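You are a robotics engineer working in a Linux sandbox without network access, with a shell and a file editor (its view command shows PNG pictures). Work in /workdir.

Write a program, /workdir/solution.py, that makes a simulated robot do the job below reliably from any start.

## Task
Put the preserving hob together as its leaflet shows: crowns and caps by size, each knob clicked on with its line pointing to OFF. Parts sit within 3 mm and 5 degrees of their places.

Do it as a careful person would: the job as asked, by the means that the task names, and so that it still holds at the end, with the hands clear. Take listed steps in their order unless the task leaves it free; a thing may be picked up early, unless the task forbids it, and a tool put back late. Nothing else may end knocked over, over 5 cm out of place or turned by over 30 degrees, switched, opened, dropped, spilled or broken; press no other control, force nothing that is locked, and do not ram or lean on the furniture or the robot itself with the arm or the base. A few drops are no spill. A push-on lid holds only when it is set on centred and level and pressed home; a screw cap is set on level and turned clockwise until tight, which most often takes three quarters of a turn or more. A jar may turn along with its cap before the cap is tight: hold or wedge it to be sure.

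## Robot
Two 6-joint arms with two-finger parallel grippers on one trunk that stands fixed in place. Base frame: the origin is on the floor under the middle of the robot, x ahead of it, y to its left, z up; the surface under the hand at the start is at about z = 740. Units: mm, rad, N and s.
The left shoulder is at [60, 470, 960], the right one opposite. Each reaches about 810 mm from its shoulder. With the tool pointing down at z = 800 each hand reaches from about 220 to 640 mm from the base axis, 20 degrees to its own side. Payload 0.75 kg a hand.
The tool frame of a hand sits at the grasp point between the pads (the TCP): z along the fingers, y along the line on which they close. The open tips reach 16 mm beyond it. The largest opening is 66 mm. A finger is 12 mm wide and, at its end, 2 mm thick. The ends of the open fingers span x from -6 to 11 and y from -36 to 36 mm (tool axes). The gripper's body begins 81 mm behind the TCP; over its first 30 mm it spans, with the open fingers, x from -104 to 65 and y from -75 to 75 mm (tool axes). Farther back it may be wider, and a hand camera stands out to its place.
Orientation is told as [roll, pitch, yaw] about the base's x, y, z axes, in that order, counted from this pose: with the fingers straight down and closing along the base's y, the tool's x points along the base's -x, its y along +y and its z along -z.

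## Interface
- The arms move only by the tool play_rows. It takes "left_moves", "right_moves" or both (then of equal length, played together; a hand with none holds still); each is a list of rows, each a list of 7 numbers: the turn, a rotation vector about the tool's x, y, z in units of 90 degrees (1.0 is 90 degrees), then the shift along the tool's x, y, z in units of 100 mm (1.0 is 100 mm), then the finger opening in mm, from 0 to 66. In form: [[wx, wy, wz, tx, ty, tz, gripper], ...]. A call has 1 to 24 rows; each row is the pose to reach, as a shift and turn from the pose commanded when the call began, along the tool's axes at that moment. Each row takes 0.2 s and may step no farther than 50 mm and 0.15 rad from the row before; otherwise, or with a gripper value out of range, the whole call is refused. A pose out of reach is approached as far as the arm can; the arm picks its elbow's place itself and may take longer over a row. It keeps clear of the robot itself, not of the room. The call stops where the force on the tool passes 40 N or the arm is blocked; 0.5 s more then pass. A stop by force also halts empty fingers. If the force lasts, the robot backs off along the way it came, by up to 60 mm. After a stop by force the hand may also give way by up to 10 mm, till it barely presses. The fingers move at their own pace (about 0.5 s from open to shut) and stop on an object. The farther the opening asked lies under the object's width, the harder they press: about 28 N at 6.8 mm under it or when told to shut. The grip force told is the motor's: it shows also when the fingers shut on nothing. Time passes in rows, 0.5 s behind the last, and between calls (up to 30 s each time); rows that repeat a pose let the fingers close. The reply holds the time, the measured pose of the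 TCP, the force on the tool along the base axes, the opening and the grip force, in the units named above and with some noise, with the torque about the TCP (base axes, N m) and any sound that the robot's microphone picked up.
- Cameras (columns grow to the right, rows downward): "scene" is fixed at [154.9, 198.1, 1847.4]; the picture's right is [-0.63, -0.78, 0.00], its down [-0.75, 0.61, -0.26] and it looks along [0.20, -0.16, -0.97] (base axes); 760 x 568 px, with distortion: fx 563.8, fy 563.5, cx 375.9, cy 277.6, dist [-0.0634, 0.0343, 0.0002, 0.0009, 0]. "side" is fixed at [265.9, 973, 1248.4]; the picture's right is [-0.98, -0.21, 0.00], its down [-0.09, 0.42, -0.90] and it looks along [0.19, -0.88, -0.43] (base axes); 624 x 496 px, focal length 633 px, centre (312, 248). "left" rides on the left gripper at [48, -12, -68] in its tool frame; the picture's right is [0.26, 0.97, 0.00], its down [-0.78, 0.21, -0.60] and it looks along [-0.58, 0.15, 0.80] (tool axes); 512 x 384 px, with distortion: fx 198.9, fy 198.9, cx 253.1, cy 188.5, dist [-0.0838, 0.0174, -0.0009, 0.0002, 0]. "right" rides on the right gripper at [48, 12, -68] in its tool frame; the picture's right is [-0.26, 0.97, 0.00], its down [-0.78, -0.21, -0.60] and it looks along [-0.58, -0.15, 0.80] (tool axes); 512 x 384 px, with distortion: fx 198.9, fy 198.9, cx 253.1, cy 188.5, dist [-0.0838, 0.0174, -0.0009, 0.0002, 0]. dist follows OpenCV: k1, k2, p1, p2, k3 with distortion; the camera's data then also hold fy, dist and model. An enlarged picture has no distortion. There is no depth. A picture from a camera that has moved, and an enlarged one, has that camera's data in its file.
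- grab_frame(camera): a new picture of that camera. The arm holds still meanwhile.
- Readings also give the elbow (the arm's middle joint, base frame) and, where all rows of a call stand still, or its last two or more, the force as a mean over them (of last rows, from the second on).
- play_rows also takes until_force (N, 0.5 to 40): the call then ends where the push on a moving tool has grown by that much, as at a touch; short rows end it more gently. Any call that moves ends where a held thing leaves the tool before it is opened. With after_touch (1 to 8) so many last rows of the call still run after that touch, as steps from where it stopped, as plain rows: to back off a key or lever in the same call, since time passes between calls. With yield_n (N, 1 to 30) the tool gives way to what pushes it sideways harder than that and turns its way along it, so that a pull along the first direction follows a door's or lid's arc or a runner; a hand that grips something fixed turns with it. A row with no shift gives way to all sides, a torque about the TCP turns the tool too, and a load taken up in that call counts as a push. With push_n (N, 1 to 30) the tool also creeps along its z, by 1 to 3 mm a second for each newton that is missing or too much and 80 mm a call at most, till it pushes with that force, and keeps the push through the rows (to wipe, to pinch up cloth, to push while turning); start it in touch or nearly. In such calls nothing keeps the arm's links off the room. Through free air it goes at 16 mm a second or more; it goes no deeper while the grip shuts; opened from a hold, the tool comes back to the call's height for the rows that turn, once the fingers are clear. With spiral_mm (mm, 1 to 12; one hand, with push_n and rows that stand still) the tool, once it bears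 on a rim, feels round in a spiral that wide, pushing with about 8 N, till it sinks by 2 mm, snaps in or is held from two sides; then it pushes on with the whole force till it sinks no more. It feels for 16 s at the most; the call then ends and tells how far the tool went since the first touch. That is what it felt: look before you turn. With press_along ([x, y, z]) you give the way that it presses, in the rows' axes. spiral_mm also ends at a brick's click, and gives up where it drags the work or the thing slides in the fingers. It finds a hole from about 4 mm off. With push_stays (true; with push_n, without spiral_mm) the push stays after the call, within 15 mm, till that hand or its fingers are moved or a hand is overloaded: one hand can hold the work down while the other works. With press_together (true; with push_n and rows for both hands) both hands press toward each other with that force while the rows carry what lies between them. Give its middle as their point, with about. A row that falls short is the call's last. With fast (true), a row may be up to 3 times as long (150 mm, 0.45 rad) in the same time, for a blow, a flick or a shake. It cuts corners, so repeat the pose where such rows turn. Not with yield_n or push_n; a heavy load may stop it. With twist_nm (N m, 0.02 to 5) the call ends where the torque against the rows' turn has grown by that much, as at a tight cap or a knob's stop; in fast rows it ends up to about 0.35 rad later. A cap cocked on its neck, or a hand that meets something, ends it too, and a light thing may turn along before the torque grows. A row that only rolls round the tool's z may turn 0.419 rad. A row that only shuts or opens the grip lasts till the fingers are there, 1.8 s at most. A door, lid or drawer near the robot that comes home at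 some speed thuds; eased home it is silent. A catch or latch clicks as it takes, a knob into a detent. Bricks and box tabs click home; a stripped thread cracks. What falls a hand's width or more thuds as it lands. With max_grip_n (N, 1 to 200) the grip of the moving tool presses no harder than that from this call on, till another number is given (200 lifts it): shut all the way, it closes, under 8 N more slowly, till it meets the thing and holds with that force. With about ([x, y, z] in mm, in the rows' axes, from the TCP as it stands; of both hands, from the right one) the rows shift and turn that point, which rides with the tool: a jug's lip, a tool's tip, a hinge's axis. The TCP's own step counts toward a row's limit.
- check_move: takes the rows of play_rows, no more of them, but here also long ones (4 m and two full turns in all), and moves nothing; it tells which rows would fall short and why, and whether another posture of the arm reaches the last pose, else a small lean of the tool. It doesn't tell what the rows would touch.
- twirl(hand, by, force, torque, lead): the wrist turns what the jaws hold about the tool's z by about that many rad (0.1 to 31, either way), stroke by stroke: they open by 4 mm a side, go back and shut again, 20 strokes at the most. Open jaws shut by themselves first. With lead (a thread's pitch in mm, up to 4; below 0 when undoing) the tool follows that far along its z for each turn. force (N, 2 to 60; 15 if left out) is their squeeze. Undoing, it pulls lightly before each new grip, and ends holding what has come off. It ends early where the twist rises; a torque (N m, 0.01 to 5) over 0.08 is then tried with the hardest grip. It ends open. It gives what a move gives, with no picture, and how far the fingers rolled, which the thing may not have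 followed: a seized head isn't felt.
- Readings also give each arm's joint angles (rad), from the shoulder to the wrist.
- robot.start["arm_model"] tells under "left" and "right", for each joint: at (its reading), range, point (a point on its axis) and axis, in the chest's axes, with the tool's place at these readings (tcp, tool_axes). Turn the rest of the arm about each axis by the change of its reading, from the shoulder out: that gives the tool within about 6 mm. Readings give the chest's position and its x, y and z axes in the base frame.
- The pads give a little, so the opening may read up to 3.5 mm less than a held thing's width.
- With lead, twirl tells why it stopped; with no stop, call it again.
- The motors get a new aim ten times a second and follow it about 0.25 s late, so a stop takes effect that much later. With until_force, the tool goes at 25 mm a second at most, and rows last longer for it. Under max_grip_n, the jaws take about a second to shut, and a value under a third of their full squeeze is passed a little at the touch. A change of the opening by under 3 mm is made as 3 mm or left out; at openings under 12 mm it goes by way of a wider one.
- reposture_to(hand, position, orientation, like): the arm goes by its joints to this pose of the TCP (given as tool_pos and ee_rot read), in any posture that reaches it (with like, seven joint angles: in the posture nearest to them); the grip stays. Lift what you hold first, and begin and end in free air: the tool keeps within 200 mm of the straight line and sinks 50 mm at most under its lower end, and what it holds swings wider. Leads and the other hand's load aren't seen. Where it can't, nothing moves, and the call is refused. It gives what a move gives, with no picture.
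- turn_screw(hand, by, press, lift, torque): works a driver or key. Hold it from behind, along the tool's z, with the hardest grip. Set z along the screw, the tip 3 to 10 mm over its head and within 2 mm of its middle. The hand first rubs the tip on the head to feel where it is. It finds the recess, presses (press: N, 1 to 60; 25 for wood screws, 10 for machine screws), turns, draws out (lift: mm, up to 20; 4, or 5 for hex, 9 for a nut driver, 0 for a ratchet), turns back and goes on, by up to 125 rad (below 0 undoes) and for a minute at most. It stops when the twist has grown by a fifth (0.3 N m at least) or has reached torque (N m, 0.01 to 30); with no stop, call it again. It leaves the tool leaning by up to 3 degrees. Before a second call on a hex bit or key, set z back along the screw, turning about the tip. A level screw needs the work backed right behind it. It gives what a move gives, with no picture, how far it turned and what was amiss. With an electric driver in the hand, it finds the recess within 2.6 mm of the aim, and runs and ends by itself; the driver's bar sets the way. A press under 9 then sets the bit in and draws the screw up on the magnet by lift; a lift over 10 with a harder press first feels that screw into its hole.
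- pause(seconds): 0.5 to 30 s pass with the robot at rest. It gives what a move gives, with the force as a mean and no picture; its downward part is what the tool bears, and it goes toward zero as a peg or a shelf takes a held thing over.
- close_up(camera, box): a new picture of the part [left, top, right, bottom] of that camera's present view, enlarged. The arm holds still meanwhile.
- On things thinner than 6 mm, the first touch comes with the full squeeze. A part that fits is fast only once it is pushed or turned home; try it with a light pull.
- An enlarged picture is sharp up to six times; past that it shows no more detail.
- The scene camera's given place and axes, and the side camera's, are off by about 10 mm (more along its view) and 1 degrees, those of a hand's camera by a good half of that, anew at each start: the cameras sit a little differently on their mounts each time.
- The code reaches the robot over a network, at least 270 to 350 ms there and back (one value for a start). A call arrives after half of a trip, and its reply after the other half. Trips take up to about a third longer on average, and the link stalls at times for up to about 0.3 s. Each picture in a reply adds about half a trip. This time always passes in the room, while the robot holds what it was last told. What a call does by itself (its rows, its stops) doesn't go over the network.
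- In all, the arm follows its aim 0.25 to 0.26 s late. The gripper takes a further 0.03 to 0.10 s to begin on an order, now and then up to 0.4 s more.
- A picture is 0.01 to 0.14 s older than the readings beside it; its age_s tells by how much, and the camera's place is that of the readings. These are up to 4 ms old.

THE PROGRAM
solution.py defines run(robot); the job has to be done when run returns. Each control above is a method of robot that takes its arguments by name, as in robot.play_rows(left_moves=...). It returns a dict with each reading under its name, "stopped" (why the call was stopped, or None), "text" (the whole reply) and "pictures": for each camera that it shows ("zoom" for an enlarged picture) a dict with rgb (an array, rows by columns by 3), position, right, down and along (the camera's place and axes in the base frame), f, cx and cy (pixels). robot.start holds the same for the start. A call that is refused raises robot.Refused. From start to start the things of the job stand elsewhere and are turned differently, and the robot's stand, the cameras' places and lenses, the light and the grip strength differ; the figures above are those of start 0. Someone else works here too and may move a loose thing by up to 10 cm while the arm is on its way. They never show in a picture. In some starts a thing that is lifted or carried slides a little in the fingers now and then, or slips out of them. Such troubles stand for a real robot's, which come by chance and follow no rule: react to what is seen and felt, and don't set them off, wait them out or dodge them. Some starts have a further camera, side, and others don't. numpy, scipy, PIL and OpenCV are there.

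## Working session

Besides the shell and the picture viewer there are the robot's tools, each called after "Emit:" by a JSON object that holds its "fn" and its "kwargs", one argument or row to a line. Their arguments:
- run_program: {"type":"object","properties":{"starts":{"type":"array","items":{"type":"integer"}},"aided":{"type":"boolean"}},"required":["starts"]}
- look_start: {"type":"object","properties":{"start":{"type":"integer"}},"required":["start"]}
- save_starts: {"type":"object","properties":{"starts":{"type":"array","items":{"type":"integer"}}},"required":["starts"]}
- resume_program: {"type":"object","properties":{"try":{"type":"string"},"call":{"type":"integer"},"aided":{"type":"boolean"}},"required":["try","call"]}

Start 0 reads:
clock: 0.0
left_tool_pos: [395.9, 131.4, 966.3]
left_ee_rot: [0.017, 0.016, -0.002]
left_wrist_force: [0.0, 0.0, -0.5]
left_torque: [0.01, -0.01, 0.02]
left_grip_width: 65.9
left_grip_force: 0.1
left_joint angles: [0.791, 0.45, 0.0, 1.248, -0.002, 1.466, 0.787]
left_elbow: [189.8, 339.0, 1204.1]
right_tool_pos: [370.0, -191.6, 1015.7]
right_ee_rot: [-0.012, 0.018, 0.007]
right_wrist_force: [-0.1, 0.7, -1.4]
right_torque: [-0.01, -0.03, 0.03]
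right_grip_width: 65.9
right_grip_force: 0.1
right_joint angles: [0.73, 0.213, 0.0, 1.442, 0.003, 1.508, 0.723]
right_elbow: [151.0, -389.1, 1241.1]
chest position: [0.0, 0.0, 960.1]
chest axes: [[1.0, 0.0004, 0.0], [-0.0004, 1.0, 0.0], [0.0, 0.0, 1.0]]
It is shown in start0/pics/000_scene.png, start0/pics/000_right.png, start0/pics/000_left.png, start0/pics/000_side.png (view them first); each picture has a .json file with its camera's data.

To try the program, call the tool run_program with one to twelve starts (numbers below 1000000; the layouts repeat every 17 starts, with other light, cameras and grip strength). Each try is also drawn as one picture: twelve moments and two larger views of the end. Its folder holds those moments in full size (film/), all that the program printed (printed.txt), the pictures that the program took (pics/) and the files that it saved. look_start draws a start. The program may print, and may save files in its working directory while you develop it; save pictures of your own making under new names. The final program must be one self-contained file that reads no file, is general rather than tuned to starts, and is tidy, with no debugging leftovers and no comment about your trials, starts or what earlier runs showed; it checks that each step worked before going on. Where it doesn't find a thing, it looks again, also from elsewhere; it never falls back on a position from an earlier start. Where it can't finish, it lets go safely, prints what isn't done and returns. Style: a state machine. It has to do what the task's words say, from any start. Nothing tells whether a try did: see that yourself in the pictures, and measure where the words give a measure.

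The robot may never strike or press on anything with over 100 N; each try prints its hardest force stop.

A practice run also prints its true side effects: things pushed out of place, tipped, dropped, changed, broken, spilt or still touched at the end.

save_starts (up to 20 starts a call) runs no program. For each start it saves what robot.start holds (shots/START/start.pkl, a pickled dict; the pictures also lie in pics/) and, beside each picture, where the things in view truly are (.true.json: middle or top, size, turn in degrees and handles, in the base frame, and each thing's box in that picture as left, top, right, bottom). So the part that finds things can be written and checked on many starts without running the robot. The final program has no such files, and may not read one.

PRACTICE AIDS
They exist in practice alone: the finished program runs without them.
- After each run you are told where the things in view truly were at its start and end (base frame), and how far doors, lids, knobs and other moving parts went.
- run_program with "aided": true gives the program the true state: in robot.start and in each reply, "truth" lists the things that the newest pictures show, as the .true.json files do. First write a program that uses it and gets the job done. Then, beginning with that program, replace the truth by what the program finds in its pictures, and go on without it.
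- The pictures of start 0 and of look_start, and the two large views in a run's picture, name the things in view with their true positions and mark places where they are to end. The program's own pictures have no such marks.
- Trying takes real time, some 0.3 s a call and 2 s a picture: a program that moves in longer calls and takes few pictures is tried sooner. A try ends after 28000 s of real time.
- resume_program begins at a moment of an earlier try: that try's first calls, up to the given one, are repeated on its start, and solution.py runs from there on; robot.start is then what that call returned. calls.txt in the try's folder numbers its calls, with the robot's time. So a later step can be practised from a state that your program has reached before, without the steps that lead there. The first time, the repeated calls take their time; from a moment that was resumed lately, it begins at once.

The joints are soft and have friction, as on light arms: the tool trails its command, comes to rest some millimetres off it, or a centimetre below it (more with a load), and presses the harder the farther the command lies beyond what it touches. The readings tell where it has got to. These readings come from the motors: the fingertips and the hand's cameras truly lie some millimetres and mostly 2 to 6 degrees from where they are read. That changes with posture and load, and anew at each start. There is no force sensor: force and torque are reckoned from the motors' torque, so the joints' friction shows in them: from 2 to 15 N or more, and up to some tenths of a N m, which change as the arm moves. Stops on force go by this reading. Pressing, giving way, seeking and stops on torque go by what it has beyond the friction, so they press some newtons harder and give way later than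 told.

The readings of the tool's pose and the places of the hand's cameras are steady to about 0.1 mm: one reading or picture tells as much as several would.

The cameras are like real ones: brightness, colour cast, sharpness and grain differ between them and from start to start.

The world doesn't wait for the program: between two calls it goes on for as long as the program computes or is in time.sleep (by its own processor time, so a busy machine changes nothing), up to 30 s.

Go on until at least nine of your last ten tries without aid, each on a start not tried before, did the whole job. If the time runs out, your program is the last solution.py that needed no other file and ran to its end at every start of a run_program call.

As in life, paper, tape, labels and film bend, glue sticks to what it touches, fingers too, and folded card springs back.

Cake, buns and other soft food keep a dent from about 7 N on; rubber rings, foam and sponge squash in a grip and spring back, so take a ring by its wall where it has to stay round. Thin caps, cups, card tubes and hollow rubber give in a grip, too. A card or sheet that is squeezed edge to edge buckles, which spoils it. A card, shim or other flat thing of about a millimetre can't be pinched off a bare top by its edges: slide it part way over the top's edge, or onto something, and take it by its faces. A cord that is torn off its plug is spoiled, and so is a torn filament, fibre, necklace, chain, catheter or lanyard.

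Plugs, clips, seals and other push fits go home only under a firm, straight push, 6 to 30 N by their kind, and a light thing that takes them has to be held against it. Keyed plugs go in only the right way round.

```bash
cd /workdir; ls -laR . | head -60; cat start0/pics/*.json; nproc; free -g; python3 -c "import cv2, scipy, numpy; print(cv2.__version__, scipy.__version__, numpy.__version__)"
```

```text
.:
total 16
drwxr-xr-x  4 agent agent 4096 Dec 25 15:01 .
drwxr-xr-x 22 root  root  4096 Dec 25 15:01 ..
drwxr-xr-x  2 agent agent 4096 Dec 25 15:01 pics
drwxr-xr-x  3 agent agent 4096 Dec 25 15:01 start0

./pics:
total 8
drwxr-xr-x 2 agent agent 4096 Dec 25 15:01 .
drwxr-xr-x 4 agent agent 4096 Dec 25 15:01 ..

./start0:
total 12
drwxr-xr-x 3 agent agent 4096 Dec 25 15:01 .
drwxr-xr-x 4 agent agent 4096 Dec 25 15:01 ..
drwxr-xr-x 2 agent agent 4096 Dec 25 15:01 pics

./start0/pics:
total 1616
drwxr-xr-x 2 agent agent   4096 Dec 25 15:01 .
drwxr-xr-x 3 agent agent   4096 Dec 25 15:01 ..
-rw-r--r-- 1 agent agent    273 Jan  1  1970 000_left.json
-rw-r--r-- 1 agent agent 287920 Jan  1  1970 000_left.png
-rw-r--r-- 1 agent agent    275 Jan  1  1970 000_right.json
-rw-r--r-- 1 agent agent 296876 Jan  1  1970 000_right.png
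-rw-r--r-- 1 agent agent    275 Jan  1  1970 000_scene.json
-rw-r--r-- 1 agent agent 591695 Jan  1  1970 000_scene.png
-rw-r--r-- 1 agent agent    195 Jan  1  1970 000_side.json
-rw-r--r-- 1 agent agent 445306 Jan  1  1970 000_side.png
{"position": [349.7, 117.9, 1034.1], "right": [-0.2531, 0.9672, 0.022], "down": [0.7851, 0.1921, 0.5888], "along": [0.5653, 0.1662, -0.808], "f": 198.9, "cx": 253.1, "cy": 188.5, "fy": 198.9, "dist": [-0.0838, 0.0174, -0.0009, 0.0002, 0], "model": "radial", "age_s": 0.012}{"position": [322.8, -178.1, 1084.1], "right": [0.2498, 0.9682, -0.014], "down": [0.787, -0.1946, 0.5854], "along": [0.5642, -0.1573, -0.8106], "f": 198.9, "cx": 253.1, "cy": 188.5, "fy": 198.9, "dist": [-0.0838, 0.0174, -0.0009, 0.0002, 0], "model": "radial", "age_s": 0.04}{"position": [154.9, 198.1, 1847.4], "right": [-0.6293, -0.7772, 0.0], "down": [-0.7513, 0.6084, -0.2557], "along": [0.1987, -0.1609, -0.9668], "f": 563.8, "cx": 375.9, "cy": 277.6, "fy": 563.5, "dist": [-0.0634, 0.0343, 0.0002, 0.0009, 0], "model": "radial", "age_s": 0.037}{"position": [265.9, 973.0, 1248.4], "right": [-0.978, -0.2086, 0.0], "down": [-0.0903, 0.4233, -0.9015], "along": [0.188, -0.8817, -0.4328], "f": 633.3, "cx": 312.0, "cy": 248.0, "age_s": 0.037}2
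               total        used        free      shared  buff/cache   available
Mem:               3           0           3           0           0           3
Swap:              0           0           0
4.12.0 1.16.1 2.3.5
```

View /workdir/start0/pics/000_scene.png

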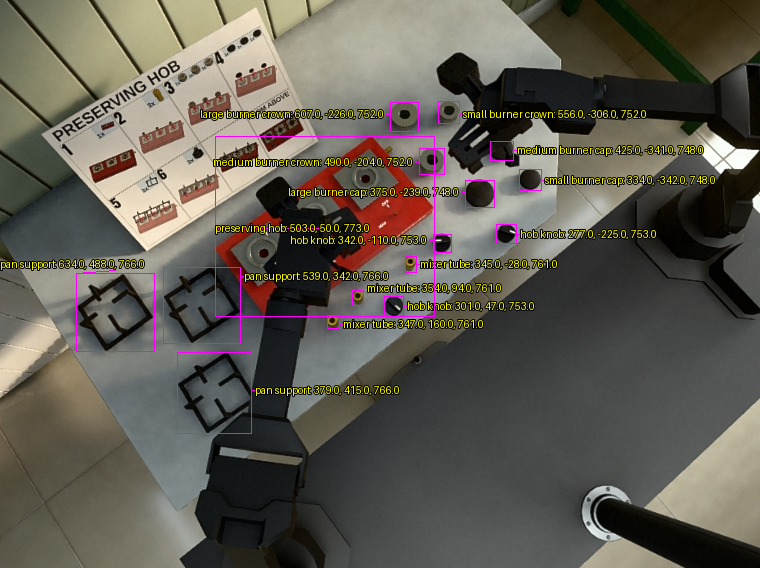

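View /workdir/start0/pics/000_right.png

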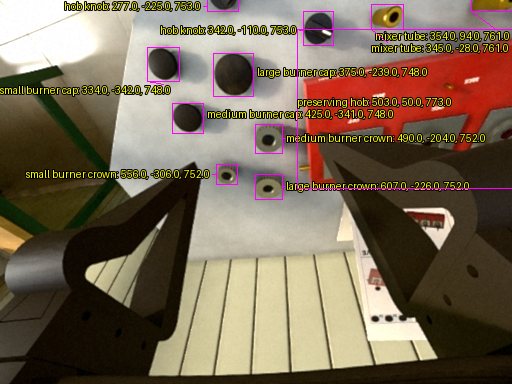

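View /workdir/start0/pics/000_left.png

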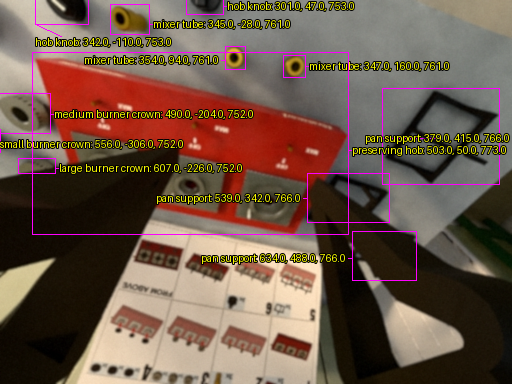

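View /workdir/start0/pics/000_side.png

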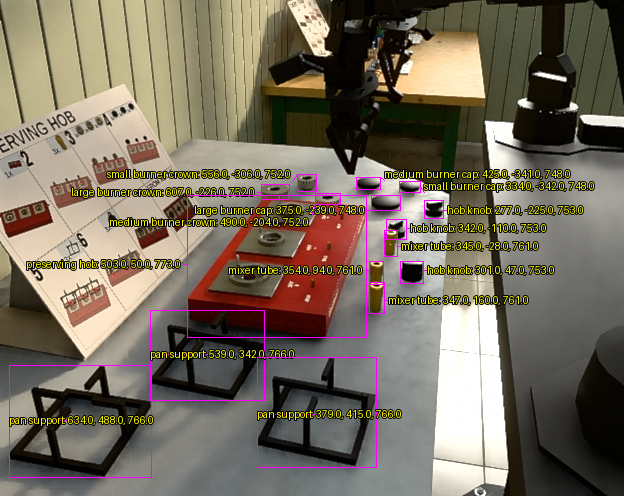

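Emit:
{"fn": "save_starts", "kwargs": {
  "starts": [0,1,2,3,4,5,6,7,8,9,10,11,12,13,14,15,16]
}}

```text
shots/0: start.pkl, pics/000_scene.true.json, pics/000_right.true.json, pics/000_left.true.json, pics/000_side.true.json
shots/1: start.pkl, pics/000_scene.true.json, pics/000_right.true.json, pics/000_left.true.json, pics/000_side.true.json
shots/2: start.pkl, pics/000_scene.true.json, pics/000_right.true.json, pics/000_left.true.json, pics/000_side.true.json
shots/3: start.pkl, pics/000_scene.true.json, pics/000_right.true.json, pics/000_left.true.json, pics/000_side.true.json
shots/4: start.pkl, pics/000_scene.true.json, pics/000_right.true.json, pics/000_left.true.json, pics/000_side.true.json
shots/5: start.pkl, pics/000_scene.true.json, pics/000_right.true.json, pics/000_left.true.json, pics/000_side.true.json
shots/6: start.pkl, pics/000_scene.true.json, pics/000_right.true.json, pics/000_left.true.json, pics/000_side.true.json
shots/7: start.pkl, pics/000_scene.true.json, pics/000_right.true.json, pics/000_left.true.json, pics/000_side.true.json
shots/8: start.pkl, pics/000_scene.true.json, pics/000_right.true.json, pics/000_left.true.json, pics/000_side.true.json
shots/9: start.pkl, pics/000_scene.true.json, pics/000_right.true.json, pics/000_left.true.json, pics/000_side.true.json
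shots/10: start.pkl, pics/000_scene.true.json, pics/000_right.true.json, pics/000_left.true.json, pics/000_side.true.json
shots/11: start.pkl, pics/000_scene.true.json, pics/000_right.true.json, pics/000_left.true.json, pics/000_side.true.json
shots/12: start.pkl, pics/000_scene.true.json, pics/000_right.true.json, pics/000_left.true.json, pics/000_side.true.json
shots/13: start.pkl, pics/000_scene.true.json, pics/000_right.true.json, pics/000_left.true.json, pics/000_side.true.json
shots/14: start.pkl, pics/000_scene.true.json, pics/000_right.true.json, pics/000_left.true.json, pics/000_side.true.json
shots/15: start.pkl, pics/000_scene.true.json, pics/000_right.true.json, pics/000_left.true.json, pics/000_side.true.json
shots/16: start.pkl, pics/000_scene.true.json, pics/000_right.true.json, pics/000_left.true.json, pics/000_side.true.json
```

```bash
cd /workdir; ls -R shots | head -40; cat shots/0/pics/*scene.true.json
```

```text
shots:
0
1
10
11
12
13
14
15
16
2
3
4
5
6
7
8
9

shots/0:
pics
start.pkl

shots/0/pics:
000_left.json
000_left.png
000_left.true.json
000_right.json
000_right.png
000_right.true.json
000_scene.json
000_scene.png
000_scene.true.json
000_side.json
000_side.png
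000_side.true.json

shots/1:
pics
start.pkl
{"time_s": 0.0, "things": [{"name": "mixer tube", "centre": [354.0, 94.0, 761.0], "size": [21.0, 21.0, 43.0], "yaw": -93.0, "tilt": 0, "foot_top_z": [740.0, 783.0], "box": [352, 290, 363, 305]}, {"name": "large burner crown", "centre": [607.0, -226.0, 752.0], "size": [58.0, 58.0, 25.0], "yaw": -26.0, "tilt": 0, "foot_top_z": [740.0, 765.0], "box": [390, 102, 418, 131]}, {"name": "large burner cap", "centre": [375.0, -239.0, 748.0], "size": [60.0, 60.0, 16.0], "yaw": -92.0, "tilt": 0, "foot_top_z": [740.0, 755.0], "box": [465, 180, 494, 207]}, {"name": "pan support", "centre": [539.0, 342.0, 766.0], "size": [110.0, 110.0, 52.0], "yaw": -94.0, "tilt": 0, "foot_top_z": [740.0, 792.0], "box": [163, 267, 240, 343]}, {"name": "mixer tube", "centre": [347.0, 160.0, 761.0], "size": [21.0, 21.0, 43.0], "yaw": -84.0, "tilt": 0, "foot_top_z": [740.0, 783.0], "box": [327, 315, 339, 328]}, {"name": "small burner crown", "centre": [556.0, -306.0, 752.0], "size": [42.0, 42.0, 25.0], "yaw": -87.0, "tilt": 0, "foot_top_z": [740.0, 765.0], "box": [438, 101, 459, 123]}, {"name": "small burner cap", "centre": [334.0, -342.0, 748.0], "size": [44.0, 44.0, 16.0], "yaw": 78.0, "tilt": 0, "foot_top_z": [740.0, 755.0], "box": [519, 169, 541, 190]}, {"name": "pan support", "centre": [379.0, 415.0, 766.0], "size": [110.0, 110.0, 52.0], "yaw": -4.0, "tilt": 0, "foot_top_z": [740.0, 792.0], "box": [177, 352, 251, 433]}, {"name": "mixer tube", "centre": [345.0, -28.0, 761.0], "size": [21.0, 21.0, 43.0], "yaw": -121.0, "tilt": 0, "foot_top_z": [740.0, 783.0], "box": [405, 256, 416, 272]}, {"name": "medium burner crown", "centre": [490.0, -204.0, 752.0], "size": [50.0, 50.0, 25.0], "yaw": -66.0, "tilt": 0, "foot_top_z": [740.0, 765.0], "box": [419, 148, 444, 174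]}, {"name": "medium burner cap", "centre": [425.0, -341.0, 748.0], "size": [52.0, 52.0, 16.0], "yaw": -59.0, "tilt": 0, "foot_top_z": [740.0, 755.0], "box": [490, 141, 513, 160]}, {"name": "pan support", "centre": [634.0, 488.0, 766.0], "size": [110.0, 110.0, 52.0], "yaw": 180.0, "tilt": 0, "foot_top_z": [740.0, 792.0], "box": [76, 273, 154, 351]}, {"name": "hob knob", "centre": [301.0, 47.0, 753.0], "size": [36.0, 36.0, 27.0], "yaw": 97.0, "tilt": 0, "foot_top_z": [740.0, 767.0], "box": [384, 296, 403, 316]}, {"name": "hob knob", "centre": [342.0, -110.0, 753.0], "size": [36.0, 36.0, 27.0], "yaw": -32.0, "tilt": 0, "foot_top_z": [740.0, 767.0], "box": [433, 234, 451, 252]}, {"name": "hob knob", "centre": [277.0, -225.0, 753.0], "size": [36.0, 36.0, 27.0], "yaw": 122.0, "tilt": 0, "foot_top_z": [740.0, 767.0], "box": [496, 224, 516, 243]}, {"name": "preserving hob", "centre": [503.0, 50.0, 773.0], "size": [410.0, 200.0, 67.0], "yaw": -90.0, "tilt": 0, "foot_top_z": [740.0, 807.0], "box": [215, 136, 434, 316]}]}
```

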